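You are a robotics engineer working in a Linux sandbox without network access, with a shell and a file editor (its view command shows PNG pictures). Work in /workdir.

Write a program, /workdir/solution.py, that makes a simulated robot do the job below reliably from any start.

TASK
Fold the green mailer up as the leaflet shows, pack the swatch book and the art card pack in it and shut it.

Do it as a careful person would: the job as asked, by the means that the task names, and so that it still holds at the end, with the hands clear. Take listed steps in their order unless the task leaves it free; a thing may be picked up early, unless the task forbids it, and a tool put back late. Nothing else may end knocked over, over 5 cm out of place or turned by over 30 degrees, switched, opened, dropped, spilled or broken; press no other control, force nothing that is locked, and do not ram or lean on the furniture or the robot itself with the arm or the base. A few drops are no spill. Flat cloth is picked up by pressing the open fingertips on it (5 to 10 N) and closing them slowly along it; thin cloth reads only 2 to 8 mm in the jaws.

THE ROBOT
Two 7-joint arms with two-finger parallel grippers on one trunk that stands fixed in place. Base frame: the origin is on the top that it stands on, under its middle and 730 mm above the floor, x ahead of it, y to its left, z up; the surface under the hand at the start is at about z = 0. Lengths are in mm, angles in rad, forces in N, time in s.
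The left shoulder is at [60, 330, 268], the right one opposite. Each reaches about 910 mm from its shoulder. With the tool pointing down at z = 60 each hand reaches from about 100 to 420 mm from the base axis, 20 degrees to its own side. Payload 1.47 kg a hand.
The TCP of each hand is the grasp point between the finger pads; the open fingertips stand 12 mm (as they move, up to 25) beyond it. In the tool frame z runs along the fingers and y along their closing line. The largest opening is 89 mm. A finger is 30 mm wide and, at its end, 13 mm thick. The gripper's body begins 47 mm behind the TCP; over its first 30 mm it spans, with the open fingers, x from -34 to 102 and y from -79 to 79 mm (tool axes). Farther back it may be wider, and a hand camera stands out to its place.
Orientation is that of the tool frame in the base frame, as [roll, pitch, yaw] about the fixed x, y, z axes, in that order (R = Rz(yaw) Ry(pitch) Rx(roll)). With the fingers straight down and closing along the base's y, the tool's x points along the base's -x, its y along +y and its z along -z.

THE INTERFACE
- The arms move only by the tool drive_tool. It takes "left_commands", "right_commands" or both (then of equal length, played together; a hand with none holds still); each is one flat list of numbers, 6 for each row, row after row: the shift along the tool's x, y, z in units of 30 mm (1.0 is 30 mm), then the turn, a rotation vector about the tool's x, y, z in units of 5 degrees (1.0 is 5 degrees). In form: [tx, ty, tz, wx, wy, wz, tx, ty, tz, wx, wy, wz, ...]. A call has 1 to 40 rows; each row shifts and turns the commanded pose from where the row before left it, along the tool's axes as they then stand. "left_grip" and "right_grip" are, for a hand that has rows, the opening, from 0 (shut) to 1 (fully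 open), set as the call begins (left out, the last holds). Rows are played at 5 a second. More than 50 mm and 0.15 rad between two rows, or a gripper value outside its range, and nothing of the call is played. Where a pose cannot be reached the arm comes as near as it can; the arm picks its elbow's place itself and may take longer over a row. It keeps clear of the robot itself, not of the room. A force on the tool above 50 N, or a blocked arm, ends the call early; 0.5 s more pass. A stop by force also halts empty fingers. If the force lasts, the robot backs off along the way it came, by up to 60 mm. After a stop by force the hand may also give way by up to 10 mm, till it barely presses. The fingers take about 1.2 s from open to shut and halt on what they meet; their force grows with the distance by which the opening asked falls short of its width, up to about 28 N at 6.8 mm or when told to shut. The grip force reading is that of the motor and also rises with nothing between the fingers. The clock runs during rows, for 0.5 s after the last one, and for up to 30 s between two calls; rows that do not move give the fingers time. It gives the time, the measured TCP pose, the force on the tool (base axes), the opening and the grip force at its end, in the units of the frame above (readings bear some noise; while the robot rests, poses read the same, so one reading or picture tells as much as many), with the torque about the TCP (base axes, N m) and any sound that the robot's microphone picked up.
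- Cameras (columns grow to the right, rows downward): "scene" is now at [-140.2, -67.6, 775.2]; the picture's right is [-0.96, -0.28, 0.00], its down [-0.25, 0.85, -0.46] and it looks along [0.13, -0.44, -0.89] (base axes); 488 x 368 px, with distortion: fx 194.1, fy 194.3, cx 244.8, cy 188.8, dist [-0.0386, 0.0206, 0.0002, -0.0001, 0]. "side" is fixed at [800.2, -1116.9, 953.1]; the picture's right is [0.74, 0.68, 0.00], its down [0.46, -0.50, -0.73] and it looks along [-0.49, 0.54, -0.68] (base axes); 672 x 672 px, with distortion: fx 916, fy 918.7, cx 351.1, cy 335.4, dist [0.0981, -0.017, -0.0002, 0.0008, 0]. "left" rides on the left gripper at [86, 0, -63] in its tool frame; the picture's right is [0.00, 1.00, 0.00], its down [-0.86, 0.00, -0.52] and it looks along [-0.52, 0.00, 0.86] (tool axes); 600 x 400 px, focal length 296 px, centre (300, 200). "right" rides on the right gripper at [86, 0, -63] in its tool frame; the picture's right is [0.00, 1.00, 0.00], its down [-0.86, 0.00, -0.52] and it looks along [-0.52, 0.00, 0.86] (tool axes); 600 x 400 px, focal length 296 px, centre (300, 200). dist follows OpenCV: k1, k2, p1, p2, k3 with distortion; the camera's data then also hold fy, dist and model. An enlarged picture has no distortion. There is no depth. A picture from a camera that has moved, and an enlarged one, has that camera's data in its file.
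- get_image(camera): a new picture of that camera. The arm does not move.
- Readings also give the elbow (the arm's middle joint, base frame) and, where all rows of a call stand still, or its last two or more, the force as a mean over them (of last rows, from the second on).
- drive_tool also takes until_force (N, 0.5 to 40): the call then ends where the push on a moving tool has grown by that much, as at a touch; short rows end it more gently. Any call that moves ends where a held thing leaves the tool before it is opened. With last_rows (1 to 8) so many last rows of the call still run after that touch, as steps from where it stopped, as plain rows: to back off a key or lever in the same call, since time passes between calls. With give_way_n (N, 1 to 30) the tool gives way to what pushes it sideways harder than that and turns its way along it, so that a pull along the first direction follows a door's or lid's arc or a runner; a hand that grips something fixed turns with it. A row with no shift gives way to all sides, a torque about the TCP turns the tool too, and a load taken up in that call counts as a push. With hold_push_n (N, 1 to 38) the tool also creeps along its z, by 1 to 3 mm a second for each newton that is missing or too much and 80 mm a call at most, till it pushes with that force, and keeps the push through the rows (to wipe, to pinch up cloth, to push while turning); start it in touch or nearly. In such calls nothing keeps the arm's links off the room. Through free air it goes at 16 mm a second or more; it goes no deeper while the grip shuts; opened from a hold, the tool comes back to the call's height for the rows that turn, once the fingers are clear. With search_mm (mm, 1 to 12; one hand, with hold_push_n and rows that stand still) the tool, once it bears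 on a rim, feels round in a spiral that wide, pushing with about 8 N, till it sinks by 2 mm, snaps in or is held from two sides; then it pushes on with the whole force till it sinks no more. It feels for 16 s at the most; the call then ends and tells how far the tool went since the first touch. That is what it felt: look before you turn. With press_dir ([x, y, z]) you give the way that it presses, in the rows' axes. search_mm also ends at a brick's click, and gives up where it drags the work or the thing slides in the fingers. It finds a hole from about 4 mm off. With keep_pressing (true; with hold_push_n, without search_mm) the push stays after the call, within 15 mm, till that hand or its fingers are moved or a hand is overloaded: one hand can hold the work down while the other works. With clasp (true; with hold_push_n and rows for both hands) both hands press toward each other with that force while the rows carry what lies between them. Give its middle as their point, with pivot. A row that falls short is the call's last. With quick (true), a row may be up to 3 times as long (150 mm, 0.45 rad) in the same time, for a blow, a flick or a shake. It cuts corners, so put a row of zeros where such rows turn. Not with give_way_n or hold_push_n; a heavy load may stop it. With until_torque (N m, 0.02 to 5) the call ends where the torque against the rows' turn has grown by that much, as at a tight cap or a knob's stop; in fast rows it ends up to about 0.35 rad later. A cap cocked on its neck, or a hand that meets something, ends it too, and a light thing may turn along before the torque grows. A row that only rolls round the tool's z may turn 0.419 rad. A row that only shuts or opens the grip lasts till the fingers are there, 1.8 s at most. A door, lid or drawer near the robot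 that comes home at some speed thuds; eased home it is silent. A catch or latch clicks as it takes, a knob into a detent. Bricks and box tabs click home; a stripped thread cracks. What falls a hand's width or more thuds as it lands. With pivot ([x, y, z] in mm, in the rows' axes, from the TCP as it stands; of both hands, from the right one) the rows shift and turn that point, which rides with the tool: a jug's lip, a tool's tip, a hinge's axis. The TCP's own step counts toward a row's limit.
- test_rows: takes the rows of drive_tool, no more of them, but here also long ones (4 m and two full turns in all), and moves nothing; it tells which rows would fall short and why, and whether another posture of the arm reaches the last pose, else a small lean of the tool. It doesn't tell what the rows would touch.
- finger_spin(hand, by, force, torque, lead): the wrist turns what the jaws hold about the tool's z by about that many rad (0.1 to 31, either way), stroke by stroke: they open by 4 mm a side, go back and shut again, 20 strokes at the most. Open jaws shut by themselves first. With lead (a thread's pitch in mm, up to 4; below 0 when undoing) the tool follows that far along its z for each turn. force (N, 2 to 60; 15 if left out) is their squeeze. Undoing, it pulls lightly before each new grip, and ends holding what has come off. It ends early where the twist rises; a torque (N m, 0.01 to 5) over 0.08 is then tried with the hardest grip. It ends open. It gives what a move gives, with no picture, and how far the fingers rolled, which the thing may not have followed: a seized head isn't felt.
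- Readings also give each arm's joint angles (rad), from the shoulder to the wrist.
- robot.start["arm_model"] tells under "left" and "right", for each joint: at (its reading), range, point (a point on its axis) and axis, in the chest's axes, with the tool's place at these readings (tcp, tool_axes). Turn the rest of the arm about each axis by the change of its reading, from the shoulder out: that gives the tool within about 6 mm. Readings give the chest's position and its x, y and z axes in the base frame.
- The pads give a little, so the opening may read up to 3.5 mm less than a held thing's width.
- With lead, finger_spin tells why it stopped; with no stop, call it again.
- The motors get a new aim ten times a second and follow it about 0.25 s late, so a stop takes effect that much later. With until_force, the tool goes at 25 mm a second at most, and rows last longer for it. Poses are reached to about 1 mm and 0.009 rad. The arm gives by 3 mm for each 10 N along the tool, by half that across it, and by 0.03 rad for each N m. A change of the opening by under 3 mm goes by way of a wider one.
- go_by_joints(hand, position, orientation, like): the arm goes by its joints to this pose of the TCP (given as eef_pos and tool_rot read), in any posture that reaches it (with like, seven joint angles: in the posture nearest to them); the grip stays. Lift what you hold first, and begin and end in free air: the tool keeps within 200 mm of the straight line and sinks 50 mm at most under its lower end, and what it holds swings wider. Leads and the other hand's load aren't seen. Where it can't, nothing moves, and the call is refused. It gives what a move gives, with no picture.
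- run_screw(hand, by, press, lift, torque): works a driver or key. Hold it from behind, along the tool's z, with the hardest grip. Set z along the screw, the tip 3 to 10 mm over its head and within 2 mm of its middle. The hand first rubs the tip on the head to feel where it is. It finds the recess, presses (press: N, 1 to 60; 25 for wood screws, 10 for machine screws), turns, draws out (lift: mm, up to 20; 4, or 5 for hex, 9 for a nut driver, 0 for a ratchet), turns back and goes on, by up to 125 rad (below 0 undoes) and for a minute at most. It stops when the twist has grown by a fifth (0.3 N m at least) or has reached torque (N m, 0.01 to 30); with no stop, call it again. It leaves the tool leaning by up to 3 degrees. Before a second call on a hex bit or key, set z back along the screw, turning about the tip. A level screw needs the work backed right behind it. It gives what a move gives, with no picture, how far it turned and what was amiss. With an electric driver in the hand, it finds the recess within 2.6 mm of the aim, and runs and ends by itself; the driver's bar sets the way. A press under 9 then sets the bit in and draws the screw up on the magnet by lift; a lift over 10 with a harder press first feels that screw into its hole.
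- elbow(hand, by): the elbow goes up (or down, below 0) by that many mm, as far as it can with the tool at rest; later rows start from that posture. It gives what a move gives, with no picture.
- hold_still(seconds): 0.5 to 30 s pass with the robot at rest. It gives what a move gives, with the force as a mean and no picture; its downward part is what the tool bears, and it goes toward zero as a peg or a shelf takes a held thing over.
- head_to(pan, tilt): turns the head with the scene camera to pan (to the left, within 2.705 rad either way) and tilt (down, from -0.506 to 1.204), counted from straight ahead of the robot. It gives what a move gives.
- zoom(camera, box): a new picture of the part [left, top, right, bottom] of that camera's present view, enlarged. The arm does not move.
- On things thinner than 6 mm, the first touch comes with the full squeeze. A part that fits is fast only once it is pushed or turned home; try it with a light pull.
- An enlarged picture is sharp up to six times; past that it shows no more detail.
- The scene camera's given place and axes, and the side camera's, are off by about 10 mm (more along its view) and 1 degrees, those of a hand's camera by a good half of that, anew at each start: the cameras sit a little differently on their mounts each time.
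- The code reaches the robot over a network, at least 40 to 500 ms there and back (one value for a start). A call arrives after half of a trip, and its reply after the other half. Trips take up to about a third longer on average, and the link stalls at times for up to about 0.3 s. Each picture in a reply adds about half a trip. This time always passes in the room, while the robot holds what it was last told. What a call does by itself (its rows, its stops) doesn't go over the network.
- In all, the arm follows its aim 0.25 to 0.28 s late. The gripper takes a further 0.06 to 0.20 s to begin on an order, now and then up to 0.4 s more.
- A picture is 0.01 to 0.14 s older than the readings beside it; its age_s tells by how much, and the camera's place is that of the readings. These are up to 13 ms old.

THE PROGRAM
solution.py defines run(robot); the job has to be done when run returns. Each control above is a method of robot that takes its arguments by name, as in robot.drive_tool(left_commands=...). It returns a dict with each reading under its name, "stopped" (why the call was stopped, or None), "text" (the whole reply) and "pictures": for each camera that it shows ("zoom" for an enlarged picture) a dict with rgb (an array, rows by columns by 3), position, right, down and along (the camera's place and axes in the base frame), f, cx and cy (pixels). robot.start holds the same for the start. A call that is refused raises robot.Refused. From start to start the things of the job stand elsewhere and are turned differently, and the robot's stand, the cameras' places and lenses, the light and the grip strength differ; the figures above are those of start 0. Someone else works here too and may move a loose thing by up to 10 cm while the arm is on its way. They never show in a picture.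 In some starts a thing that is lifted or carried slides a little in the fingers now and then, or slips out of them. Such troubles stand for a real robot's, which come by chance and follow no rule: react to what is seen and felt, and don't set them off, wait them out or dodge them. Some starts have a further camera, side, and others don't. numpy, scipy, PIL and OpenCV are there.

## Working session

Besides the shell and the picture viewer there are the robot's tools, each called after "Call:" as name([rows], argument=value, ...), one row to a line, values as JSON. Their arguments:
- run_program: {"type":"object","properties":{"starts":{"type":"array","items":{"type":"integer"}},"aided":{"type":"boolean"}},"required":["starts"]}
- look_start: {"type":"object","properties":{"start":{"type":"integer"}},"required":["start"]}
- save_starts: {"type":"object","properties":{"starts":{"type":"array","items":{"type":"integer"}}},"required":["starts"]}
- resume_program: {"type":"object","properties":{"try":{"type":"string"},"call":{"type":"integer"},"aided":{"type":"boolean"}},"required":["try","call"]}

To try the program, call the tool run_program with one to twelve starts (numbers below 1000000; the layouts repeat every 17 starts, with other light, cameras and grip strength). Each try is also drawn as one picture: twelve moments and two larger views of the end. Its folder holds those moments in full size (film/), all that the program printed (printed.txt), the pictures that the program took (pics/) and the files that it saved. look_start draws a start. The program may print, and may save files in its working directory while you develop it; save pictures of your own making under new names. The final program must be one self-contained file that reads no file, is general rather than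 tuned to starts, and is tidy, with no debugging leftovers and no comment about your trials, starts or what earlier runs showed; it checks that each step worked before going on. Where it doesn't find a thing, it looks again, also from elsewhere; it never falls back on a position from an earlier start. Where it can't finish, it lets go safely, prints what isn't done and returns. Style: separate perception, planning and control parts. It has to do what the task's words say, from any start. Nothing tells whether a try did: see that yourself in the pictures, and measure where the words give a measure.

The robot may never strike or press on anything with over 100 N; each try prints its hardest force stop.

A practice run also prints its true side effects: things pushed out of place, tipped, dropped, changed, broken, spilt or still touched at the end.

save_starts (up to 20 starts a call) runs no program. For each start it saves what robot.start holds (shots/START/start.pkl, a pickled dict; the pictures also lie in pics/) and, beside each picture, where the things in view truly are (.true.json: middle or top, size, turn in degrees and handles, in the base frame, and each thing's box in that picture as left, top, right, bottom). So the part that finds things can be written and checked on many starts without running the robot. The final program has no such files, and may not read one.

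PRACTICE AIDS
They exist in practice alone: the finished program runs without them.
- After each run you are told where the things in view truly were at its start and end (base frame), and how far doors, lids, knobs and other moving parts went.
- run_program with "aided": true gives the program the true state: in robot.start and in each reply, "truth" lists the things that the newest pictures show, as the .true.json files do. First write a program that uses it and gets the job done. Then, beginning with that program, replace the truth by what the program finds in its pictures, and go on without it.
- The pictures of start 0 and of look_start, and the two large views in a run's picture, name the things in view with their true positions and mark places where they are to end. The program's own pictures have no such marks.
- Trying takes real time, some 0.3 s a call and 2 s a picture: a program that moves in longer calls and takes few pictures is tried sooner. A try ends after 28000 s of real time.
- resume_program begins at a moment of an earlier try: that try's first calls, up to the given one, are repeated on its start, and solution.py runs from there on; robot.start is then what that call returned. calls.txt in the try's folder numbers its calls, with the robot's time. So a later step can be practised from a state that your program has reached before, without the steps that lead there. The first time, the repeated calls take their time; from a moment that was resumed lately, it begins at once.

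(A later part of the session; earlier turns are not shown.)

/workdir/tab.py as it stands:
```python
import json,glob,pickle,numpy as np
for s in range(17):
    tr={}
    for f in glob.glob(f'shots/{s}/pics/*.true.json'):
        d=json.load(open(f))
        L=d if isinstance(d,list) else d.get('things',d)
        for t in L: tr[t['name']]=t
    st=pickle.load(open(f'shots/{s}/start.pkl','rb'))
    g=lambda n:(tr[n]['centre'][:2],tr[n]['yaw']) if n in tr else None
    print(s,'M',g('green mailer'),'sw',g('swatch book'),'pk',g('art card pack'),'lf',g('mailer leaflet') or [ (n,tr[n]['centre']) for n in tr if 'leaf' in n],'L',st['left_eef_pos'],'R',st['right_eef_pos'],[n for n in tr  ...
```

```bash
cd /workdir; cat lib2.py lib3.py
```

```text
def front(b,top=150):
    M,W=getM(b)
    u=-M[:3,1]; ex=M[:3,0]
    hold(b,'left',W(14,28,3),lean(rotv([0,0,-0.7])@-u,24),32)
    h='right'; R=lean(u,0,-1); ft=[16,0,24.4]
    ready(b,h,place(R,W(-22,-140,70),ft))
    P=lift_edge(b,h,W(-22,-114),u,R,ft,10)
    H0=(P@np.r_[ft,1])[:3]-60*u
    b.move(h,[place(R,H0+50*D(u,a)+Z*np.interp(a,[0,38],[-3,0]),ft) for a in (9,18,28,38)],step=12)
    H=H0-ex*22; at=lambda x,z,k=0: place(lean(u,0,-1,side=-12*k),H+u*x+Z*z-ex*18*k,ft)
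    b.move(h,[sh(b.cmd[h],u*18),at(68,25),at(66,2)])
    def pt(a):
        p=38*D(X,a)+1.5*D(X,a-90)+1.5*Z; return at(p[0],p[2],1)
    way=[pt(a) for a in np.linspace(90,top,6)]
    b.move(h,[at(54,2),at(52,12),at(49,20),at(44,28),at(37,34),at(20,38,.5)]+way,step=12)
    b.move(h,way[::-1]+[sh(way[0],u*25),sh(way[0],u*25+Z*60)],step=20)
    home(b,'left')
inv=np.linalg.inv
def station(x,y,yaw=90): return T(rotv([0,0,np.radians(yaw)]),[x,y,0])
def wall_grip(xm,r,ln):
    """tool pose in the flat front wall's frame; camera and lean toward the side that xm is on"""
    s=np.sign(xm); a=np.radians(ln); z=np.array([-s*np.sin(a),np.cos(a),0]); x=np.array([s*np.cos(a),np.sin(a),0])
    return place(np.column_stack([x,np.cross(z,x),z]),[xm,-54-r,1.5],[0,0,24.4])
def held(M,th,G): return M@frames({'front':th})['front']@G
def grip_wall(b,h,M,G,th=90):
    P=held(M,th,G); up=-P[:3,2]
    ready(b,h,sh(P,up*70)); b.move(h,b.cmd[h],grip=0.75,still=3); b.move(h,P); b.move(h,P,grip=0,still=6); b.say(h,'grip')
def let_go(b,h):
    P=b.cmd[h]; b.move(h,P,grip=0.75,still=5); b.move(h,sh(P,-P[:3,2]*75))
def swung(M,phi): return M@inv(frames({'back':phi})['back'])
def back(b):
    M,W=getM(b); G=wall_grip(-55,22,5); A,B='right','left'
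    grip_wall(b,A,M,G)
    S=station(285,-120); b.move(A,held(S,90,G),step=15)
    W=lambda x,y,z=0:(S@[x,y,z,1])[:3]
    hold(b,B,W(62,96,3),lean(S[:3,1],12),20,keep=False)
    at=lambda p,psi:held(swung(S,p),psi-p,G)
    b.move(A,[at(p,90-p/8) for p in np.linspace(10,80,8)],step=15); b.say(A,'swung'); ang(b)
    b.move(A,[at(p,90-p/8) for p in np.linspace(70,42,4)],step=20)
    P=b.pose(B); b.move(B,[sh(P,Z*25),sh(P,Z*50+Y*60),sh(P,Z*150+Y*170+X*110)],meas=True)
    b.move(A,[at(p,90) for p in(30,15,0)]+[at(0,60)],step=20); let_go(b,A)
def back2(b,top=142):
    M,W=getM(b); A,B='right','left'; ex,u=M[:3,0],M[:3,1]; a0=folds(b.truth).get('back',34)-2
    hold(b,A,W(-192,-10,3),rotv(Y*0.15)@lean(-ex,0),28,keep=False)
    H=W(-10,54,1.5); ft=[-16,0,24.4]
    def at(r,a,dz=0,ln=0,xm=0): return place(lean(u,ln),H+r*D(u,a)+2*D(u,a-90)+Z*dz+ex*xm,ft)
    P=at(222,a0,-35); ready(b,B,sh(P,u*12+Z*80),via=[220,-60]); b.move(B,sh(P,u*12),grip=0); b.say(B,'behind')
    b.move(B,[at(220,a,-35) for a in np.linspace(a0,85,6)],step=15)
    b.move(B,[at(170,100,0,10),at(120,110,0,12),at(70,112,0,12),at(45,112,0,12)],step=15)
    b.move(B,[at(45,125,0,5),at(45,135),at(45,top+8)],step=8); b.say(B,'top'); ang(b)
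    b.move(B,[at(45,a,0,12) for a in(130,112)]+[at(60,100,0,20),at(100,85,0,25),at(120,66,0,30),sh(at(150,66,0,25),ex*120),sh(at(170,80,0,0),ex*250),sh(at(170,120,0,0),ex*290)],step=15); ang(b)
def front2(b,top=150):
    M,W=getM(b); B='left'; ex,u=M[:3,0],-M[:3,1]; H=W(-25,-54,1.5); ft=[16,0,24.4]
    at=lambda x,z: place(lean(u,0,-1),H+u*x+Z*z,ft)
    def pt(a):
        p=42*D(X,a)+1.5*D(X,a-90); return at(p[0],p[2])
    goto(b,B,T(lean(u,0,1),[380,-120,160]))
    at=lambda x,z: place(lean(u,0,1),H+u*x+Z*z,[-16,0,24.4])
    b.move(B,[at(55,90),at(55,20)]); b.move(B,[at(40,25),at(20,38)]+[pt(a) for a in(90,110,125,135,top)],step=10); b.say(B,'top')
    b.move(B,[pt(a) for a in(125,110,90)]+[at(30,45),at(35,110)]); home(b,'left'); unhold(b,'right',100)

FING=np.array([(x,y*k,24.4-d) for x in(-16,16) for y in(-1,1) for k,d in((6.3,0),(13,8),(13,30))])
def tilt(yaw,toward,by):
    """hand with its camera toward yaw, its top leaning toward a heading (degrees in the box frame)"""
    d=lambda a:np.array([np.cos(np.radians(a)),np.sin(np.radians(a)),0])
    return rotv(np.cross(Z,d(toward))*np.radians(by))@lean(d(yaw),0)
def mirror(P,s):
    if s>0: return P
    return np.diag([-1,1,1,1])@P@np.diag([1,-1,1,1])
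def ear_pose(end,wall,a,R,r=33,hgt=24):
    """shut fingers touching the outer face of the +x ear"""
    n,e=(('front','fear+'),('back','bear+'))[end>0]
    F=frames({n:wall,e:a})[e]; p=(F@[84.8+r,end*(54+hgt),0,1])[:3]; out=-F[:3,2]
    P=place(R,p+out*45,[0,0,24.4]); q=(FILL[e]@F.T)[:,:3]
    for i in range(6): P=sh(P,-out*(sdf(P,0,q).min()-1.5))
    return P
def ears(b,s,S,G,back=78):
    B='left' if s>0 else 'right'; w=lambda P:S@mirror(P,s)
    A='right' if s>0 else 'left'; way=fear_way(80); b.move(A,held(S,80,G))
    ready(b,B,w(sh(way[0],Z*70))); b.move(B,w(way[0]),grip=0); b.move(B,[w(P) for P in way[:-3]],step=12)
    for P in way[-3:]:
        b.move(B,w(P),step=12); b.say(B,'fear'); b.say(A); ang(b)
    b.move(B,[w(P) for P in way[::-1][:5]]+[w(sh(way[7],X*20+Z*70))],step=20); ang(b)
    way=bear_way(back)
    b.move(B,[w(sh(way[3],X*45+Z*30)),w(sh(way[0],X*40+Z*5)),w(way[0])])
    b.move(B,[w(P) for P in way],step=12); b.say(B,'bear'); ang(b)
    b.move(B,[w(P) for P in way[::-1][:5]]+[w(sh(way[7],X*40+Z*70)),w(T(tilt(-90,0,0),[400,-130,130]))],step=20); ang(b)
def roll(b,s,S,G,top=65):
    A='right' if s>0 else 'left'; n='outer'+'-+'[s>0]
    at=lambda a:held(S@inv(frames({n:a})[n]),85,G)
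    b.move(A,[at(a) for a in np.linspace(8,top,8)],step=20); b.say(A,'rolled'); ang(b)
    b.move(A,[at(a) for a in np.linspace(top,20,6)],step=20); ang(b); b.move(A,[at(10),at(0),held(S,90,G)]); b.say(A); ang(b)
def side(b,s,S,a0=32):
    B='left' if s>0 else 'right'; R=tilt(-90,-90,12)
    def at(x,z,w=60):  # inner pad's lower edge
        return S@mirror(place(R,[x+w/2,-8,z],[0,0,tip(w)]),s)
    a0=folds(b.truth)['outer'+'-+'[s>0]]; arc=[(88.3+129*np.cos(np.radians(a))+7,max(6,129*np.sin(np.radians(a))-22)) for a in np.linspace(a0,90,8)]
    b.move(B,[at(arc[0][0]+18,90),at(arc[0][0]+18,arc[0][1])],grip=60/89)
    b.move(B,[at(*p) for p in arc],step=12); b.say(B,'up'); ang(b)
    for x,z in((72,104),(53,89),(44,67)):
        b.move(B,at(x,z),step=10); b.say(B,(x,z)); ang(b)
    for x,z,w in((46,44,56),(56,28,42),(68,20,27),(77,17,14),(80,17,0)):
        b.move(B,at(x,z,max(w,10)),grip=w/89,step=6,still=3); b.say(B,(x,z)); ang(b)
    b.move(B,at(70,17,30),grip=30/89,still=3); b.move(B,at(70,110,30)); ang2(b)
def follow(h,way):
    q,e=seed(h,way[0]); out=[]
    for P in way:
        q,e,c=ik(h,P,q,6); q,e,c=ik(h,P,q,6); _,ax,pt=fk(h,q); out.append((q[3],abs(pt[3,1]),pt[3,0],q[5],abs(q[6]),e))
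    o=np.array(out); return 'q4 %.2f ey %.0f ex %.0f q6 %.1f..%.1f q7 %.1f e %.3f'%(o[:,0].max(),o[:,1].max(),o[:,2].min(),o[:,3].min(),o[:,3].max(),o[:,4].max(),o[:,5].max())
def leaf(way,w=0):
    c=cloud(w); m=1e9
    for P in way:
        q=c@P[:3,:3].T+P[:3,3]; m=min(m,((393+0.12*q[:,1]+0.73*q[:,2]-q[:,0])*0.8).min())
    return round(m)
def fear_way(wall=90): 
    R=tilt(0,-90,8); return [ear_pose(-1,wall,a,R) for a in np.linspace(-15,150,12)]
def bear_way(back=78):
    f=lambda a,v:np.interp(a,[0,90],v)
    return [ear_pose(1,back,a,tilt(0,f(a,[-8,-70]),f(a,[38,32])),f(a,[44,34]),f(a,[30,26])) for a in np.linspace(-35,145,13)]
class Stop(Exception): pass
def go(b,h,way,**kw):
    r=b.move(h,way,**kw)
    if r['stopped'] and 'left the tool' in r['stopped']: print('left tool'); return go(b,h,way if isinstance(way,np.ndarray) else way[-1],**kw)
    if r['stopped'] or 'short' in r['text']: b.say(h,'STOP'); raise Stop
def run(robot):
    b=Bot(robot)
    try: job(b)
    except Stop: ang2(b)
    import pickle; pickle.dump(LOG,open('log.pkl','wb'))
def arms(s): return ('right','left')[::s]
def st(s,x,y,yaw): return station(x,y*s,90+(yaw-90)*s)
def wgrip(s): return wall_grip(-55*s,24,5)
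def bear3(back=82,top=145):
    f=lambda a,v:np.interp(a,[0,90],v)
    return [ear_pose(1,back,a,tilt(0,f(a,[-8,-65]),f(a,[34,32])),f(a,[46,34]),f(a,[20,24])) for a in np.linspace(-42,top,13)]
def ears3(b,s,S,hb=104,hf=80,top=146):
    A,B=arms(s); G=wgrip(s); w=lambda P:S@mirror(P,s)
    go(b,A,held(S,hb,G),step=15); way=bear3(82,top); ang(b)
    ready(b,B,w(sh(way[0],X*35+Z*70))); go(b,B,[w(sh(way[0],X*20+Z*15)),w(way[0])],grip=0)
    go(b,B,[w(P) for P in way[:6]],step=12); b.say(B,'bear'); ang(b)
    go(b,B,[w(P) for P in way[6:]],step=12); b.say(B,'bear'); ang(b)
    go(b,B,[w(P) for P in way[::-1][:5]]+[w(sh(way[8],X*45+Z*50))],step=20); ang(b)
    go(b,A,held(S,hf,G),step=15); way=[ear_pose(-1,hf,a,tilt(0,-90,8)) for a in np.linspace(-15,top,12)]
    go(b,B,[w(sh(way[0],Z*70+X*10)),w(way[0])]); go(b,B,[w(P) for P in way],step=12); b.say(B,'fear'); ang(b)
    go(b,B,[w(P) for P in way[::-1][:5]]+[w(sh(way[7],X*25+Z*70))],step=20); ang(b)
def side3(b,s,S,hw=88):
    A,B=arms(s); G=wgrip(s); w=lambda P:S@mirror(P,s)
    def ramp(a,out=0,ln=None):
        ln=np.interp(a,[15,45],[28,0]) if ln is None else ln
        R=rotv(X*np.radians(np.interp(a,[20,70],[0,12])))@tilt(-90,0,ln)
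        return w(place(R,np.array([88.3+out,-4,1.5])+127*D(X,a),[0,13,24.4-26]))
    go(b,B,[sh(ramp(15,45),Z*70),ramp(15,45)])
    piv=np.array([-133.*s,0,0]); R=rotv(-Y*s*np.radians(7)); go(b,A,held(S@T(R,piv-R@piv),hw,G)); ang(b)
    go(b,B,ramp(16,0),step=12); go(b,A,held(S,hw,G)); ang(b)
    go(b,B,[ramp(a) for a in np.linspace(22,90,8)],step=12); b.say(B,'up'); ang(b)
    at=lambda x,z,o=60: w(place(tilt(-90,-90,12),[x+o/2,-4,z],[0,0,tip(o)]))
    go(b,B,[at(115,104,0)]); go(b,B,[at(104,104)],grip=60/89,still=3); ang(b)
    for x,z in((72,104),(53,89),(44,67)):
        go(b,B,at(x,z),step=10); b.say(B,(x,z)); ang(b)
    for x,z,o in((46,44,56),(56,28,42),(68,20,27),(77,17,14),(80,17,0)):
        go(b,B,at(x,z,max(o,10)),grip=o/89,step=6,still=3); b.say(B,(x,z)); ang(b)
    P=at(70,17,30); go(b,B,P,grip=30/89,still=3); go(b,B,sh(P,-P[:3,2]*90)); ang2(b)
def back3(b,a0=58,N=30):
    M,W=getM(b); A,B='right','left'; ex,u=M[:3,0],M[:3,1]
    hold(b,A,W(-192,-10,3),rotv(Y*0.15)@lean(-ex,0),28,keep=False)
    H=W(-10,54,1.5); ft=[-16,0,24.4]
    def at(r,a,dz=0,ln=0,xm=0): return place(lean(u,ln),H+r*D(u,a)+2*D(u,a-90)+Z*dz+ex*xm,ft)
    P=at(222,a0,-35); ready(b,B,sh(P,u*12+Z*80),via=[260,-60]); go(b,B,sh(P,u*12),grip=0)
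    go(b,B,[at(220,a,-35) for a in np.linspace(a0,85,4)]+[at(170,100,0,10),at(120,110,0,12),at(70,112,0,12),at(55,112,0,12)],step=15)
    go(b,B,[at(55,125,0,5),at(55,138),at(55,148,-4)],step=8)
    for a,dz in((155,-8),(158,-10),(161,-12),(163,-14)):
        go(b,B,at(55,a,dz),step=4); b.say(B,a); ang(b)
        if b.F(B)[2]>N: break
    go(b,B,[at(55,140),at(55,125,0,8),at(55,110,0,14),at(55,95,0,20),at(60,70,0,25)],step=12); ang(b)
    go(b,B,[at(120,66,0,25),at(200,70,0,15),at(260,72,0,0),sh(at(260,72,0,0),X*200)],step=20); unhold(b,A,100)
    goto(b,B,T(b.cmd[B][:3,:3],[400,150,240]))
def nudge(b,s,S):
    A,B=arms(s); w=lambda x,y,z:S@mirror(place(tilt(0,0,8),[x,y,z],[0,0,24.4]),s)
    go(b,A,held(S,75,wgrip(s)))
    go(b,B,[w(165,20,115),w(165,115,115),w(122,115,112)]); go(b,B,w(122,52,112),step=10); ang(b)
    go(b,B,[w(122,90,112),w(170,90,115)],step=8); ang(b)
```

```bash
cd /workdir; cat lib4.py lib5.py
```

```text
def dense(way,step=25,ang=0.1):
    out=[way[0]]
    for A,B in zip(way,way[1:]):
        w=Rot.from_matrix(A[:3,:3].T@B[:3,:3]).as_rotvec(); d=B[:3,3]-A[:3,3]
        n=max(1,int(np.ceil(max(np.linalg.norm(d)/step,np.linalg.norm(w)/ang))))
        out+=[T(A[:3,:3]@rotv(w*i/n),A[:3,3]+d*i/n) for i in range(1,n+1)]
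    return out
def jac(h,q):
    Xx,ax,pt=fk(h,q); return Xx,np.vstack([np.cross(ax,Xx[:3,3]-pt).T/1000,ax.T]),pt
def qstep(h,q,P,n=2):
    for it in range(n):
        Xx,J,pt=jac(h,q); e=np.r_[(P[:3,3]-Xx[:3,3])/1000,Rot.from_matrix(P[:3,:3]@Xx[:3,:3].T).as_rotvec()]
        q=q+J.T@np.linalg.solve(J@J.T+1e-7*np.eye(6),e)
    return q,pt
def sim(h,q,way):
    Q=[];E=[]
    for P in dense(way,35,0.15):
        q,pt=qstep(h,q,P); Q.append(q);E.append(pt[3])
    return np.array(Q),np.array(E)
def family(h,P,n=10,d=0.2):
    q0,e=seed(h,P); out=[q0]
    for sg in(1,-1):
        q=q0; prev=None
        for i in range(n):
            nv=np.linalg.svd(jac(h,q)[1])[2][-1]; nv=nv*sg*np.sign(nv[0]) if prev is None else nv*np.sign(nv@prev); prev=nv
            q,pt=qstep(h,q+nv*d,P,4)
            if (q<LO).any() or (q>HI).any(): break
            out=out+[q] if sg>0 else [q]+out
    return out
def pscore(h,Q,E):
    sg=1 if h=='left' else -1; ey=E[:,1]*sg
    return min((410-ey.max())/100,(E[:,0].min()+90)/100,(ey.min()-130)/100,np.minimum(Q-LO,HI-Q).min()*3,(E[:,2].min()-380)/100,Q[:,5].min()*2)-0.02*abs(Q[0,2])
def posture(h,way):
    best=max(((pscore(h,*sim(h,q,way)),q) for q in family(h,way[0])[::2]),key=lambda t:t[0])
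    return best
def entry(h,P,z=130,via=None):
    s=np.array([60,330. if h=='left' else -330,0]); p=np.r_[P[:2,3] if via is None else via,0]; d=p-s; r=np.linalg.norm(d)
    p=s+d*max(1,320/r); p[2]=max(z,P[2,3]); return [T(upright(P[:3,:3]),p),T(P[:3,:3],np.r_[P[:2,3],p[2]]),P]
def enter(b,h,way,z=130,via=None):
    pre=entry(h,way[0],z,via); sc,q=posture(h,pre+way); print('posture',h,'%.2f'%sc,q)
    r=b.jump(h,pre[0],like=q.tolist()); go(b,h,pre[1:])
def shift(b,h,S0,S1,th,G):
    go(b,h,held(S1,th,G),step=15)
def ears4(b,s,S,hb=104,hf=80,top=146,bk=82):
    A,B=arms(s); G=wgrip(s); w=lambda P:S@mirror(P,s)
    go(b,A,held(S,hb,G),step=15); way=[w(P) for P in bear3(bk,top)]; ex=S[:3,0]*s; ang(b)
    fw=[w(ear_pose(-1,hf,a,tilt(0,-90,8))) for a in np.linspace(-15,top,12)]
    p1=[sh(way[0],ex*35+Z*70),sh(way[0],ex*20+Z*15)]+way; p2=way[::-1][:5]+[sh(way[8],ex*45+Z*50)]
    p3=[sh(fw[0],Z*70+ex*10)]+fw; p4=fw[::-1][:5]+[sh(fw[7],ex*25+Z*70)]
    enter(b,B,p1+p2+p3+p4); go(b,B,p1[1:3],grip=0)
    go(b,B,way[:6],step=12); b.say(B,'bear'); ang(b)
    go(b,B,way[6:],step=12); b.say(B,'bear'); ang(b)
    go(b,B,p2,step=20); ang(b)
    go(b,A,held(S,hf,G),step=15)
    go(b,B,p3[:2]); go(b,B,fw[:-3],step=12); b.say(B,'fear'); ang(b); go(b,B,fw[-3:],step=8); b.say(B,'fear'); ang(b)
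    go(b,B,p4,step=20); ang(b)
def ramp(a,out=0):
    R=rotv(X*np.radians(np.interp(a,[20,70],[0,12])))@tilt(-90,0,np.interp(a,[15,45],[28,0]))
    return place(R,np.array([88.3+out,-4,1.5])+127*D(X,a),[0,13,24.4-26])
def roller(x,z,o,ln=12,y=-4): return place(tilt(-90,-90,ln),[x+o/2,y,z],[0,0,tip(o)])
def side4(b,s,S,hw=88):
    A,B=arms(s); G=wgrip(s); w=lambda P:S@mirror(P,s); at=lambda *a:w(roller(*a))
    go(b,A,held(S,hw,G),step=15)
    up=[w(ramp(a)) for a in np.linspace(22,90,8)]
    enter(b,B,[sh(w(ramp(15,45)),Z*70),w(ramp(15,45))]+up+[at(72,104,60),at(44,67,60),at(77,20,16,35,26)],z=150); go(b,B,w(ramp(15,45)),grip=0)
    piv=np.array([-133.*s,0,0]); R=rotv(-Y*s*np.radians(7)); go(b,A,held(S@T(R,piv-R@piv),hw,G)); ang(b)
    go(b,B,w(ramp(16,0)),step=12); go(b,A,held(S,hw,G)); ang(b)
    go(b,B,up,step=12); b.say(B,'up'); ang(b)
    go(b,B,[at(115,104,0)]); go(b,B,[at(104,104,60)],grip=60/89,still=3); ang(b)
    go(b,B,[at(72,104,60),at(53,89,60),at(44,67,60)],step=10); b.say(B); ang(b)
    for x,z,o in((46,44,56),(56,28,42),(68,20,27)):
        go(b,B,at(x,z,o),grip=o/89,step=6,still=3); b.say(B,(x,z)); ang(b)
    lock(b,s,S)
def lock(b,s,S):
    A,B=arms(s); at=lambda x,z,o: S@mirror(roller(x,z,o,35,26),s)
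    go(b,B,at(66,32,30),step=6,grip=30/89)
    go(b,B,at(77,26,16),grip=16/89,step=6,still=3); b.say(B); ang(b)
    for z in(21,18,15,12,9,6):
        go(b,B,at(77,z,16),step=2); b.say(B,z)
        if b.F(B)[2]>23: break
    ang(b); P=at(79,z,12); go(b,B,P,grip=11/89,step=2,still=3); b.say(B); ang(b)
    go(b,B,P,grip=0,step=2,still=3); b.say(B); ang(b)
    P=at(70,z+3,30); go(b,B,P,grip=30/89,still=3); ang(b); go(b,B,sh(P,-P[:3,2]*90)); ang2(b)
def bear5(back=84,top=172):
    f=lambda a,v:np.interp(a,[0,90,170],v)
    return [ear_pose(1,back,a,tilt(0,f(a,[-8,-65,-75]),f(a,[34,32,36])),f(a,[46,34,30]),f(a,[20,24,24])) for a in np.linspace(-42,top,15)]
def fear5(wall=86,top=172):
    f=lambda a,v:np.interp(a,[0,90,170],v)
    return [ear_pose(-1,wall,a,tilt(0,f(a,[-90,-60,-20]),f(a,[8,10,10])),f(a,[33,33,28])) for a in np.linspace(-15,top,13)]
def wgrip(s): return wall_grip(-48*s,24,7)
def ears5(b,s,S,hb=104,hf=80,top=172,bk=84):
    A,B=arms(s); G=wgrip(s); w=lambda P:S@mirror(P,s)
    go(b,A,held(S,hb,G),step=15); way=[w(P) for P in bear5(bk,top)]; ex=S[:3,0]*s; ang(b)
    fw=[w(P) for P in fear5(hf,top)]
    p1=[sh(way[0],ex*35+Z*70),sh(way[0],ex*20+Z*15)]+way; p2=way[::-1][:8]+[sh(way[7],ex*45+Z*50)]
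    p3=[sh(fw[0],Z*70+ex*10)]+fw; p4=fw[::-1][:7]+[sh(fw[6],ex*25+Z*70)]
    enter(b,B,p1+p2+p3+p4); go(b,B,p1[1:3],grip=0)
    go(b,B,way[:-3],step=12); b.say(B,'bear'); ang(b)
    for P in way[-3:]: go(b,B,P,step=8); b.say(B,'bear'); ang(b)
    go(b,B,p2,step=20); ang(b)
    go(b,A,held(S,hf,G),step=15)
    go(b,B,p3[:2]); go(b,B,fw[:-3],step=12); b.say(B,'fear'); ang(b)
    for P in fw[-3:]: go(b,B,P,step=8); b.say(B,'fear'); ang(b)
    go(b,B,p4,step=20); ang(b)
def bear5(back=84,top=172):
    f=lambda a,v:np.interp(a,[0,80,130],v)
    return [ear_pose(1,back,a,tilt(f(a,[0,-35,-52]),f(a,[-8,-45,-57]),f(a,[34,33,34])),f(a,[46,35,31]),f(a,[20,30,36])) for a in np.linspace(-42,top,15)]
def side5(b,s,S,hw=88,far=133):
    A,B=arms(s); G=wgrip(s); w=lambda P:S@mirror(P,s); at=lambda *a:w(roller(*a))
    go(b,A,held(S,hw,G),step=15)
    up=[w(ramp(a)) for a in np.linspace(22,90,8)]
    enter(b,B,[sh(w(ramp(15,45)),Z*70),w(ramp(15,45))]+up+[at(72,104,60),at(44,67,60),at(77,20,16)],z=150); go(b,B,w(ramp(15,45)),grip=0)
    piv=np.array([-far*s,0,0]); R=rotv(-Y*s*43/(far+217)); go(b,A,held(S@T(R,piv-R@piv),hw,G))
    go(b,B,w(ramp(16,0)),step=12); go(b,A,held(S,hw,G)); ang(b)
    go(b,B,up,step=12); b.say(B,'up'); ang(b)
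    go(b,B,[at(115,104,0)]); go(b,B,[at(104,104,60)],grip=60/89,still=3)
    go(b,B,[at(72,104,60),at(53,89,60),at(44,67,60)],step=10); b.say(B); ang(b)
    for x,z,o in((46,44,56),(56,28,42),(68,20,27)):
        go(b,B,at(x,z,o),grip=o/89,step=6,still=3); b.say(B,(x,z)); ang(b)
    lock5(b,s,S)
def lock5(b,s,S):
    A,B=arms(s); at=lambda *a:S@mirror(roller(*a),s)
    for x,z,o,g in((75,18,17,14),(79,18,11,7),(80,18,10,0),(78,18,13,13)):
        go(b,B,at(x,z,o),grip=g/89,step=6,still=4); b.say(B,(x,z)); ang(b)
    P=at(70,20,30); go(b,B,P,grip=30/89,still=3); ang(b); go(b,B,sh(P,-P[:3,2]*70)); ang(b)
    P=S@mirror(place(tilt(-90,-90,10),[84,0,66],[0,0,24.4]),s)
    go(b,B,sh(P,Z*12),grip=0,still=4); touch(b,B,-Z*20,3); b.say(B); ang(b)
    for i in range(4):
        r=go(b,B,sh(b.cmd[B],-Z*4),step=2); b.say(B)
        if b.F(B)[2]>26: break
    go(b,B,sh(P,Z*60)); ang2(b)
def pscore(h,Q,E):
    sg=1 if h=='left' else -1; ey=E[:,1]*sg
    return min((np.hypot(np.maximum(E[:,0]+70,0),np.maximum(480-ey,0)).min()-130)/100,(440-ey.max())/100,(E[:,0].min()+110)/100,(ey.min()-130)/100,np.minimum(Q-LO,HI-Q).min()*3,(E[:,2].min()-380)/100,Q[:,5].min()*2)-0.02*abs(Q[0,2])
def boxes(w):
    t=tip(w); o=w/2; B=[[-22,28,-51,51,-100,-47],[-31,36,-52,52,-165,-100],[-56,-30,-15,15,-124,-80],[70,108,-15,15,-100,-50],[31,80,-8,8,-130,-85],[-45,45,-45,45,-260,-160]]
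    for s in(1,-1):
        for x,y0,y1,z0,z1 in((16,o,o+6.3,t-40,t),(8,o,o+13,t-40,t-8),(14,o,o+16,t-55,t-40),(14,o+4,o+30,t-68,t-54),(7,64,85,-76,-44),(7,50,70,-90,-72)):
            B.append([-x,x,*sorted((s*y0,s*y1)),z0,z1])
    return np.array(B,float)
BOX={'front':87,'back':84,**{k+n:90 for k in('bear','fear','outer','top','inner') for n in '+-'}}
def tuck_pose(t,lid=0,cam=1,r=33,x=52,w=0):
    G=place(np.column_stack([Y*cam,np.cross(-X,Y*cam),-X]),[x,219.5+r,1.5],[0,0,tip(w)])
    return frames({'back':84,'lid':lid,'tuck':t})['tuck']@G
def wing_pose(a,lid=0,r=36,l=52,yaw=0,dn=20):
    F=frames({'back':84,'lid':lid,'wing+':a}); Lf=F['lid']; W=F['wing+']
    z=rotv(Z*np.radians(-yaw))@unit(-X-Z*np.tan(np.radians(dn))); x=unit(np.cross(Z,-z)); R=np.column_stack([x,np.cross(z,x),z])
    p=(W@[77+r,115.2+l,0,1])[:3]; out=-W[:3,2]; P=place(R,p+out*45,[0,0,24.4]); q=(FILL['wing+']@W.T)[:,:3]
    for i in range(6): P=sh(P,-out*(sdf(P,0,q).min()-1.5))
    return P
def brief(b,keys=('back','lid','tuck','wing+','wing-')):
    t={}
    for c in('side','scene'):
        b.look(c); t.update(b.truth)
    b.truth=t; f=folds(t); m=t.get('green mailer',{}); print('    ',' '.join(f'{k}={f[k]:.0f}' for k in keys if k in f),m.get('centre'),m.get('yaw'),m.get('tilt'))
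def tuck(b,s,S,top=125,l0=0):
    A,B=arms(s); w=lambda P:S@mirror(P,s); ex=S[:3,0]*s
    go(b,A,held(S,87,wgrip(s)),step=15)
    way=[w(tuck_pose(t,l0+(-15-l0)*min(t/100,1),-1)) for t in np.linspace(0,top,7)]
    back=[w(tuck_pose(t,-10,-1)) for t in(top*0.8,top*0.55)]
    enter(b,B,[sh(way[0],ex*70+Z*15)]+way+back,z=210); go(b,B,sh(way[0],ex*70+Z*15),grip=0.6,still=2); go(b,B,way[0]); go(b,B,way[0],grip=0,still=6); b.say(B)
    go(b,B,way[1:4],step=12); b.say(B); brief(b); go(b,B,way[4:],step=12); b.say(B); brief(b)
    go(b,B,back); go(b,B,back[-1],grip=0.3,still=4); go(b,B,sh(back[-1],ex*90)); brief(b)
def wing(b,s,S,top=155,new=True):
    A,B=arms(s); w=lambda P:S@mirror(P,s); ex=S[:3,0]*s; l0=folds(b.truth).get('lid',0)
    an=np.linspace(-30,top,10)
    way=[w(wing_pose(a,l0+np.interp(a,[-10,10,60,100,150],[0,10,10,0,-10]),yaw=np.interp(a,[0,90,160],[-15,0,15]))) for a in an]
    ready_=sh(way[0],ex*45); out=way[::-1][1:5]+[sh(way[5],ex*70)]
    if new: enter(b,B,[sh(ready_,Z*40),ready_]+way+out,z=200)
    go(b,B,ready_,grip=0,still=2)
    for i in(0,2,4,6,8):
        go(b,B,way[i:i+2],step=12); b.say(B,round(an[i+1])); brief(b)
    go(b,B,out); brief(b)
def park(b,h):
    s=1 if h=='left' else -1; P=b.cmd[h]
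    go(b,h,T(P[:3,:3],[380,230*s,210])); goto(b,h,T(lean(Y*s,0),[380,260*s,210]))
def take(b,s,M,th,then=()):
    A,B=arms(s); G=wgrip(s); P=held(M,th,G); up=-P[:3,2]; pre=[sh(P,up*85-M[:3,1]*30),sh(P,up*48)]
    enter(b,A,pre+[P]+[held(S,th,G) for S in then]); go(b,A,pre[0],grip=0.5,still=2); go(b,A,[pre[1],P]); go(b,A,P,grip=0,still=6); b.say(A,'grip')
def leave(b,s,S):
    A,B=arms(s); P=b.cmd[A]; up=-P[:3,2]; go(b,A,P,grip=0.4,still=5); go(b,A,[sh(P,up*48),sh(P,up*85-S[:3,1]*40)]); park(b,A)
def enter(b,h,way,z=130,via=None):
    P=way[0]; opts=[entry(h,P,z,via),[sh(P,-P[:3,2]*30+Z*max(0,z-P[2,3])),P]]
    res=[(posture(h,pre+way),pre) for pre in opts]; (sc,q),pre=max(res,key=lambda t:t[0][0]); print('posture',h,['%.2f'%r[0][0] for r in res],q)
    if sc<0: raise Stop
    r=b.jump(h,pre[0],like=q.tolist()); go(b,h,pre[1:])
def lid_pose(l,r=84,x=25,ln=8):
    p=(frames({'back':85,'lid':l})['lid']@[x,115.2+r,0,1])[:3]
    return place(lean(Y,ln),p,[-16,0,24.4])
def guide_pose(l,t,s,x=-22,off=0):
    p=(frames({'back':85,'lid':l,'tuck':t})['tuck']@[x,219.5+s,-off,1])[:3]
    return place(lean(-Y,45),p,[16,0,24.4]) if 0 else tipat(lean(-Y,45),p,(frames({'back':85,'lid':l,'tuck':t})['tuck'])[:3,2])
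def tipat(R,p,n):
    return place(R,p,[16*np.sign(R[:,0]@n),0,24.4])
def close(b,S):
    A,B='right','left'; w=lambda P:S@P
    go(b,A,held(S,87,wgrip(1)),step=15); leave(b,1,S)
    stop=w(place(lean(-Y,45),[-22,-57,45],[-16,0,24.4]))
    g=[w(guide_pose(*a)) for a in((58,60,44,-22,12),(58,75,44),(58,88,44),(58,101,44),(64,102,44),(70,101,42),(78,96,30))]
    enter(b,A,[sh(stop,-S[:3,1]*25+Z*50),stop]+g,z=150); go(b,A,[sh(stop,-S[:3,1]*15),stop],grip=0)
    way=[w(lid_pose(l)) for l in np.linspace(-18,50,7)]
    enter(b,B,[sh(way[0],Z*70)]+way+[w(lid_pose(96))],z=240); go(b,B,way[0],grip=0); brief(b)
    go(b,B,way[1:4],step=10); b.say(B); b.say(A); brief(b); go(b,B,way[4:],step=10); b.say(B); b.say(A); brief(b)
    go(b,A,[sh(stop,-S[:3,1]*40),sh(g[0],-S[:3,1]*35)]); go(b,B,w(lid_pose(58))); brief(b); go(b,A,g[0])
    for P in g[1:4]: go(b,A,P,step=6); b.say(A); brief(b)
    for l,P in zip((64,70,78),g[4:]):
        move2(b,{A:[P],B:[w(lid_pose(l))]},step=4); b.say(A); b.say(B); brief(b)
    go(b,A,sh(g[-1],-S[:3,1]*40+Z*30)); brief(b)
    for l in(88,94,98):
        go(b,B,w(lid_pose(l)),step=4); b.say(B); brief(b)
    go(b,B,sh(b.cmd[B],Z*80)); brief(b); b.r.hold_still(seconds=3); ang2(b)
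```

```bash
cd /workdir; cat lib6.py exp.py mk pr dev.py; python3 tab.py; nproc; free -g
```

```text
def item_pose(c,yaw,w,ln=8,z=9,sd=0): return T(rotv(Z*np.radians(yaw)),[c[0],c[1],0])@place(lean(X,ln,1,sd),[0,0,z],[0,0,tip(w)])
def outward(h,P,r0=300):
    s=np.array([60,330. if h=='left' else -330,0]); d=np.r_[P[:2,3],0]-s; r=np.linalg.norm(d); return sh(P,d*max(0,r0/r-1))
def pack(b,h,name,S,x):
    getM(b,True); t=b.truth[name]; w=t['size'][1]; yb=np.degrees(np.arctan2(-S[1,1],-S[0,1])); opts=[]
    for yaw in(t['yaw'],t['yaw']+180):
      for ln in(0,12):
        for sd in(0,-10,10):
            Q=item_pose((S@[x,2,0,1])[:2],yb,w,ln,z=12.5)
            P=item_pose(t['centre'],yaw,w,ln,9,sd); O=outward(h,P); way=[sh(O,Z*100),sh(O,Z*35),sh(P,Z*28),P,sh(P,Z*25),sh(O,Z*35),sh(O,Z*90),sh(Q,Z*90),Q]
            opts.append((posture(h,way)[0]-abs(sd)/200,way))
    way=max(opts,key=lambda o:o[0])[1]; print([round(float(o[0]),2) for o in opts]); Q=way[-1]
    enter(b,h,way,z=120); go(b,h,way[1:3],grip=0.85); go(b,h,way[3]); go(b,h,way[3],grip=0,still=6); b.say(h,'grip')
    go(b,h,way[4:8]); b.say(h,'over'); getM(b,True); print(b.truth[name]); go(b,h,sh(Q,Z*12)); touch(b,h,-Z*15,4); b.say(h,'down')
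    go(b,h,b.cmd[h],grip=(w+5)/89,still=4); go(b,h,sh(b.cmd[h],Z*90)); M,W=getM(b); t=b.truth[name]; print((inv(M)@np.r_[t['centre'],1])[:3],t['yaw'],t['tilt']); park(b,h)
def straddle(l,t,d,s=None,w=None,psi=0,sd=0,bk=90):
    """rear fingertip on the lid d from the corner; front one on the tuck s from it (or opening w, lean psi)"""
    F=frames({'back':bk,'lid':l,'tuck':t}); a=(F['lid']@[0,219.5-d,0,1])[:3]
    if s is None: y=rotv(X*np.radians(psi))@Y
    else: c=(F['tuck']@[0,219.5+s,0,1])[:3]; w=np.linalg.norm(a-c); y=(a-c)/w
    z=np.cross(y,X); R=axes(rotv(y*np.radians(-sd))@z,y)
    low=16*np.sign(R[:,0]@z)
    return place(R,a,[low,w/2,tip(w)]),w
def close(b,h,S):
    s=1 if h=='left' else -1; f=lambda *a,**k:(lambda P,w:(S@mirror(P,s),w))(*straddle(*a,**k))
    p1=[f(l,63,d,w=89,psi=p)[0] for l,d,p in((-22,18,0),(0,18,0),(15,22,0),(30,27,-3),(43,31,-6),(52,30,-8))]
    p2=[f(52,63,24,w=76,psi=-10),f(52,63,24,w=62,psi=-10),f(53,72,32,42),f(54,85,45,42),f(55,97,56,42),f(57,103,60,42),f(62,103,60,39),f(68,101,58,31)]
    w=p2[-1][1]; p3=[f(l,90,d,w=w,psi=p)[0] for l,d,p in((69,42,-4),(72,28,-4),(80,22,-4),(88,22,-4),(93,22,-4),(97,22,-4))]
    print([round(p[1]) for p in p2],[round(np.degrees(np.arcsin(p[0][2,1]))) for p in p2])
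    enter(b,h,[sh(p1[0],Z*30)]+p1+[p[0] for p in p2]+p3,z=200); go(b,h,p1[0],grip=1); brief(b)
    go(b,h,p1[1:4],step=8); b.say(h); brief(b); go(b,h,p1[4:],step=8); b.say(h); brief(b)
    for P,w in p2: go(b,h,P,grip=w/89,step=6); b.say(h); brief(b)
    for P in p3: go(b,h,P,step=6); b.say(h); brief(b)
    go(b,h,sh(P,Z*80)); brief(b); b.r.hold_still(seconds=3); ang2(b)
def on_lid(l,c,d,w):
    bk=np.interp(l,[0,20],[88,90])
    return frames({'back':bk,'lid':l})['lid']@place(axes(-Y,-Z),[0,219.5-d,1.5+c],[0,0,tip(w)])
def close(b,h,S,L=66):
    s=1 if h=='left' else -1; m=lambda P:S@mirror(P,s); f=lambda *a,**k:(lambda P,w:(m(P),w))(*straddle(*a,**k))
    p1=[(m(on_lid(0,c,d,w)),w) for c,d,w in((9,-45,44),(9,0,44),(10,24,40),(7,30,26),(3.5,32,14),(1.5,32,7))]
    sw=[m(on_lid(l,1.5,32,7)) for l in np.linspace(10,L,6)]
    p2=[f(L,t,31,31) for t in(160,142,124,106)]+[f(L+2,95,27,w=56,psi=12),f(L+3,95,25,w=66,psi=0)]
    p3=[f(l,90,d,w=66,psi=p)[0] for l,d,p in((76,24,-4),(84,22,-4),(90,22,-4),(95,22,-4),(99,22,-4))]
    print([round(p[1]) for p in p2],[round(np.degrees(np.arcsin(p[0][2,1]))) for p in p2],leaf(sw))
    enter(b,h,[p[0] for p in p1]+sw+[p[0] for p in p2]+p3,z=200); go(b,h,p1[0][0],grip=44/89,still=4); brief(b)
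    for P,w in p1[1:]: go(b,h,P,grip=w/89 if w>8 else 0,step=6,still=2); b.say(h); brief(b)
    go(b,h,sw[:3],step=8); b.say(h); brief(b); go(b,h,sw[3:],step=8); b.say(h); brief(b)
    for P,w in p2: go(b,h,P,grip=w/89,step=6); b.say(h); brief(b)
    for P in p3: go(b,h,P,step=6); b.say(h); brief(b)
    go(b,h,sh(P,Z*80)); brief(b); b.r.hold_still(seconds=3); ang2(b)
def by_wing(c,d,w,dn=18,ln=55,bk=85,lid=0):
    a=np.radians(dn); z=np.array([-np.cos(a),-np.sin(a),0]); x=np.array([-np.sin(a),np.cos(a),0])
    return frames({'back':bk,'lid':lid})['lid']@place(np.column_stack([x,np.cross(z,x),z]),[77-d,115.2+ln,1.5+c],[0,0,tip(w)])
def wing_way(dn=18):
    push=[by_wing(c,d,0,dn) for c,d in((-32,-75),(-32,-28),(-14,-28),(6,-28),(20,-26),(30,-14),(34,0),(32,14),(28,22))]
    out=[by_wing(c,d,0,dn) for c,d in((34,0),(34,-25),(30,-48))]
    pinch=[(by_wing(c,d,w,dn),w) for c,d,w in((9,-42,44),(9,0,44),(10,24,40),(7,30,26),(5,32,18))]
    away=[by_wing(c,d,44,dn) for c,d in((9,30),(9,-50))]
    return push,out,pinch,away
def wing2(b,s,S,first=True):
    A,B=arms(s); m=lambda P:S@mirror(P,s); push,out,pinch,away=wing_way()
    enter(b,B,[m(P) for P in [sh(push[0],Z*40)]+push+out+[p[0] for p in pinch]],z=200)
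    go(b,B,m(push[0]),grip=0,still=2)
    for i in(1,3,5,7):
        go(b,B,[m(P) for P in push[i:i+2]],step=10); b.say(B); brief(b)
    go(b,B,[m(P) for P in out]); go(b,B,m(pinch[0][0]),grip=44/89,still=4); brief(b)
    for P,w in pinch[1:]: go(b,B,m(P),grip=w/89 if w>8 else 0,step=6,still=2); b.say(B); brief(b)
    go(b,B,[m(P) for P in away],grip=44/89,step=10); brief(b)
def close2(b,h,S):
    s=1 if h=='left' else -1; m=lambda P:S@mirror(P,s); f=lambda *a,**k:(lambda P,w:(m(P),w))(*straddle(*a,**k))
    p2=[f(40,67,30,42),f(47,75,38,42),f(53,85,45,42),f(55,97,56,42),f(57,105,60,42),f(62,105,60,39),f(68,103,58,31)]
    w=p2[-1][1]; p3=[f(l,90,d,w=w,psi=p)[0] for l,d,p in((69,42,-4),(72,28,-4),(80,22,-4),(88,22,-4),(92,22,-4),(96,22,-4))]
    print([round(p[1]) for p in p2],[round(np.degrees(np.arcsin(p[0][2,1]))) for p in p2])
    P=sh(p2[0][0],Z*40); enter(b,h,[P]+[p[0] for p in p2]+p3,z=200); go(b,h,P,grip=p2[0][1]/89,still=4); brief(b)
    for P,w in p2: go(b,h,P,grip=w/89,step=6); b.say(h); brief(b)
    for P in p3: go(b,h,P,step=6); b.say(h); brief(b)
    go(b,h,sh(P,Z*80)); brief(b); b.r.hold_still(seconds=3); ang2(b)
def close(b,h,S,L=68):
    s=1 if h=='left' else -1; m=lambda P:S@mirror(P,s); f=lambda *a,**k:(lambda P,w:(m(P),w))(*straddle(*a,**k))
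    p1=[(m(on_lid(0,c,d,w)),w) for c,d,w in((9,-45,44),(9,0,44),(11,18,40),(13,27,30))]
    sw=[m(on_lid(10,13,28,30))]+[f(l,135,37,37)[0] for l in np.linspace(24,L,5)]
    p2=[f(L,120,35,34),f(L,104,32,30),f(L+1,95,27,w=56,psi=12),f(L+2,95,25,w=66,psi=0)]
    p3=[f(l,90,d,w=66,psi=p)[0] for l,d,p in((78,24,-4),(84,22,-4),(90,22,-4),(94,22,-4),(97,22,-4))]
    print([round(p[1]) for p in p2],[round(np.degrees(np.arcsin(p[0][2,1]))) for p in p2],leaf(sw))
    enter(b,h,[p[0] for p in p1]+sw+[p[0] for p in p2]+p3,z=200); go(b,h,p1[0][0],grip=44/89,still=4)
    for P,w in p1[1:]: go(b,h,P,grip=w/89,step=6,still=2); b.say(h); brief(b)
    for i in(0,2,4): go(b,h,sw[i:i+2],step=8); b.say(h); brief(b)
    for P,w in p2: go(b,h,P,grip=w/89,step=6); b.say(h); brief(b)
    for P in p3: go(b,h,P,step=6); b.say(h); brief(b)
    go(b,h,sh(P,Z*80)); brief(b); b.r.hold_still(seconds=3); ang2(b)
def job(b):
    M,W=getM(b); M=station(251,71,91); W=lambda x,y,z=0:(M@[x,y,z,1])[:3]; h='right'; zoom(b,W(0,0,40),70)
    for y in(-38,-20):
        P=place(b.cmd[h][:3,:3],W(0,y,90),[0,0,24.4]); go(b,h,P,grip=0,still=5); go(b,h,sh(P,-Z*18),step=5)
        for i in range(8):
            go(b,h,sh(b.cmd[h],-Z*3),step=3); b.say(h); brief(b)
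            if b.F(h)[2]>25: break
        b.r.hold_still(seconds=5); go(b,h,sh(P,-Z*15),step=2); brief(b); go(b,h,P); brief(b)
    go(b,h,sh(P,Z*80)); zoom(b,W(0,0,40),70)
cat lib0.py lib1.py model.py lib2.py lib3.py lib4.py lib5.py lib6.py > L.py; cat L.py exp.py > solution.py
f=$(ls -d runs/* | tail -1); echo $f; tail -1 $f/calls.txt; sed 's/ ?[a-z,+-]*//' $f/printed.txt | cut -c1-170 | head -${1:-200}
import numpy as np, json, cv2, glob
from PIL import Image, ImageDraw
def load(f):
    d=json.load(open(f.replace('.png','.json'))); d={k:(np.array(v) if isinstance(v,list) else v) for k,v in d.items()}
    d['rgb']=np.array(Image.open(f).convert('RGB')); return d
def proj(p,P):
    q=np.asarray(P,float)-p['position']
    z=q@p['along']; x=q@p['right']/z; y=q@p['down']/z
    if p.get('dist') is not None:
        k1,k2,p1,p2,k3=p['dist']; r2=x*x+y*y; g=1+k1*r2+k2*r2*r2+k3*r2**3
        x,y=x*g+2*p1*x*y+p2*(r2+2*x*x), y*g+p1*(r2+2*y*y)+2*p2*x*y
    return np.stack([p['f']*x+p['cx'],p.get('fy',p['f'])*y+p['cy']],-1)
def rect(p,c,yaw,ext,s=3,z=3):
    a=np.radians(yaw); ex=np.array([np.cos(a),np.sin(a),0]); ey=np.array([-np.sin(a),np.cos(a),0])
    X,Y=np.meshgrid(np.arange(ext[0],ext[1],1/s),np.arange(ext[3],ext[2],-1/s))
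    P=np.array([c[0],c[1],z])+X[...,None]*ex+Y[...,None]*ey
    uv=proj(p,P).astype(np.float32)-0.5
    return cv2.remap(p['rgb'],uv[...,0],uv[...,1],cv2.INTER_CUBIC)
def grid(im,ext,s,step=20):
    im=Image.fromarray(im); d=ImageDraw.Draw(im,'RGBA')
    for x in range(int(np.ceil(ext[0]/step))*step,ext[1],step):
        d.line([((x-ext[0])*s,0),((x-ext[0])*s,im.height)],fill=(255,255,255,50)); d.text(((x-ext[0])*s+2,2),str(x),fill=(255,0,0))
    for y in range(int(np.ceil(ext[2]/step))*step,ext[3],step):
        d.line([(0,(ext[3]-y)*s),(im.width,(ext[3]-y)*s)],fill=(255,255,255,50)); d.text((2,(ext[3]-y)*s),str(y),fill=(255,0,0))
    return im
0 M ([239.0, -383.0], 114.0) sw ([101.0, -643.0], -60.0) pk ([17.0, -121.0], 112.0) lf ([-201.0, -443.0], 88.0) L [460.0, -52.0, 254.7] R [68.2, -730.4, 234.6] []
1 M ([318.0, -295.0], 88.0) sw ([184.0, -553.0], 160.0) pk ([190.0, 22.0], 139.0) lf ([-138.0, -410.0], 88.0) L [513.6, -5.2, 238.7] R [68.2, -730.3, 298.6] []
2 M ([247.0, -350.0], 86.0) sw ([134.0, -732.0], 7.0) pk ([139.0, -112.0], 8.0) lf [] L [460.2, -48.4, 212.6] R [68.1, -730.3, 269.9] []
3 M ([265.0, -272.0], 84.0) sw ([247.0, -612.0], -96.0) pk ([94.0, -49.0], 80.0) lf [] L [459.4, -56.2, 212.4] R [68.3, -730.3, 342.6] []
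4 M ([75.0, -149.0], -166.0) sw ([200.0, -546.0], 40.0) pk ([144.0, 44.0], 12.0) lf [] L [462.1, -27.9, 285.9] R [68.3, -730.6, 273.2] []
5 M ([178.0, 62.0], 126.0) sw ([309.0, 343.0], -54.0) pk ([288.0, -306.0], -143.0) lf ([491.0, 12.0], -97.0) L [407.8, 219.0, 254.8] R [451.9, -99.8, 238.6] []
6 M ([265.0, -9.0], 92.0) sw ([246.0, -392.0], 88.0) pk ([262.0, 266.0], 38.0) lf [] L [384.9, 71.6, 289.4] R [391.5, -246.6, 329.9] []
7 M ([214.0, -49.0], 119.0) sw ([284.0, -487.0], -60.0) pk ([18.0, 129.0], 39.0) lf [('pan tray leaflet', [-206.0, -840.0, 393.0])] L [462.1, -24.4, 335.2] R [70.4, -730.4, 232.8] ['pan tray leaflet']
8 M ([272.0, -361.0], 93.0) sw ([200.0, -623.0], 134.0) pk ([161.0, -152.0], -102.0) lf [] L [462.5, -20.4, 301.0] R [68.2, -730.3, 258.9] []
9 M ([256.0, -192.0], 78.0) sw ([104.0, -594.0], 49.0) pk ([38.0, 115.0], 46.0) lf [('pan tray leaflet', [-206.0, -940.0, 393.0]), ('easel leaflet', [-206.0, -940.0, 83.0])] L [459.7, -55.5, 257.0] R [68.4, -730.3, 271.8] ['pan tray leaflet', 'easel leaflet']
10 M ([250.0, -441.0], 83.0) sw ([116.0, -681.0], -51.0) pk ([86.0, -160.0], -85.0) lf [] L [462.1, -25.5, 290.3] R [68.2, -730.4, 304.2] []
11 M ([183.0, -136.0], 67.0) sw ([235.0, -498.0], -14.0) pk ([239.0, 204.0], -97.0) lf [] L [455.3, -83.5, 305.8] R [68.3, -730.5, 342.3] []
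12 M ([204.0, -270.0], 84.0) sw ([77.0, -607.0], -6.0) pk ([120.0, 33.0], -43.0) lf [] L [456.3, -75.2, 275.6] R [68.3, -730.3, 282.5] []
13 M ([199.0, -258.0], 102.0) sw ([13.0, -612.0], -118.0) pk ([287.0, -50.0], -37.0) lf [] L [386.3, -64.3, 281.1] R [367.2, -520.7, 310.0] []
14 M ([238.0, -333.0], 89.0) sw ([101.0, -591.0], -56.0) pk ([282.0, 37.0], -168.0) lf [('easel leaflet', [-156.0, -990.0, 83.0])] L [462.8, -7.2, 299.5] R [68.3, -730.2, 305.1] ['easel leaflet']
15 M ([228.0, 437.0], 77.0) sw ([38.0, 677.0], -161.0) pk ([88.0, 101.0], 91.0) lf [] L [68.4, 730.4, 341.0] R [459.7, 54.0, 259.2] []
16 M ([227.0, -238.0], 111.0) sw ([32.0, -529.0], 84.0) pk ([230.0, 24.0], -138.0) lf [] L [461.9, -27.8, 290.0] R [68.2, -730.4, 271.3] []
2
               total        used        free      shared  buff/cache   available
Mem:               3           0           3           0           0           3
Swap:              0           0           0
```

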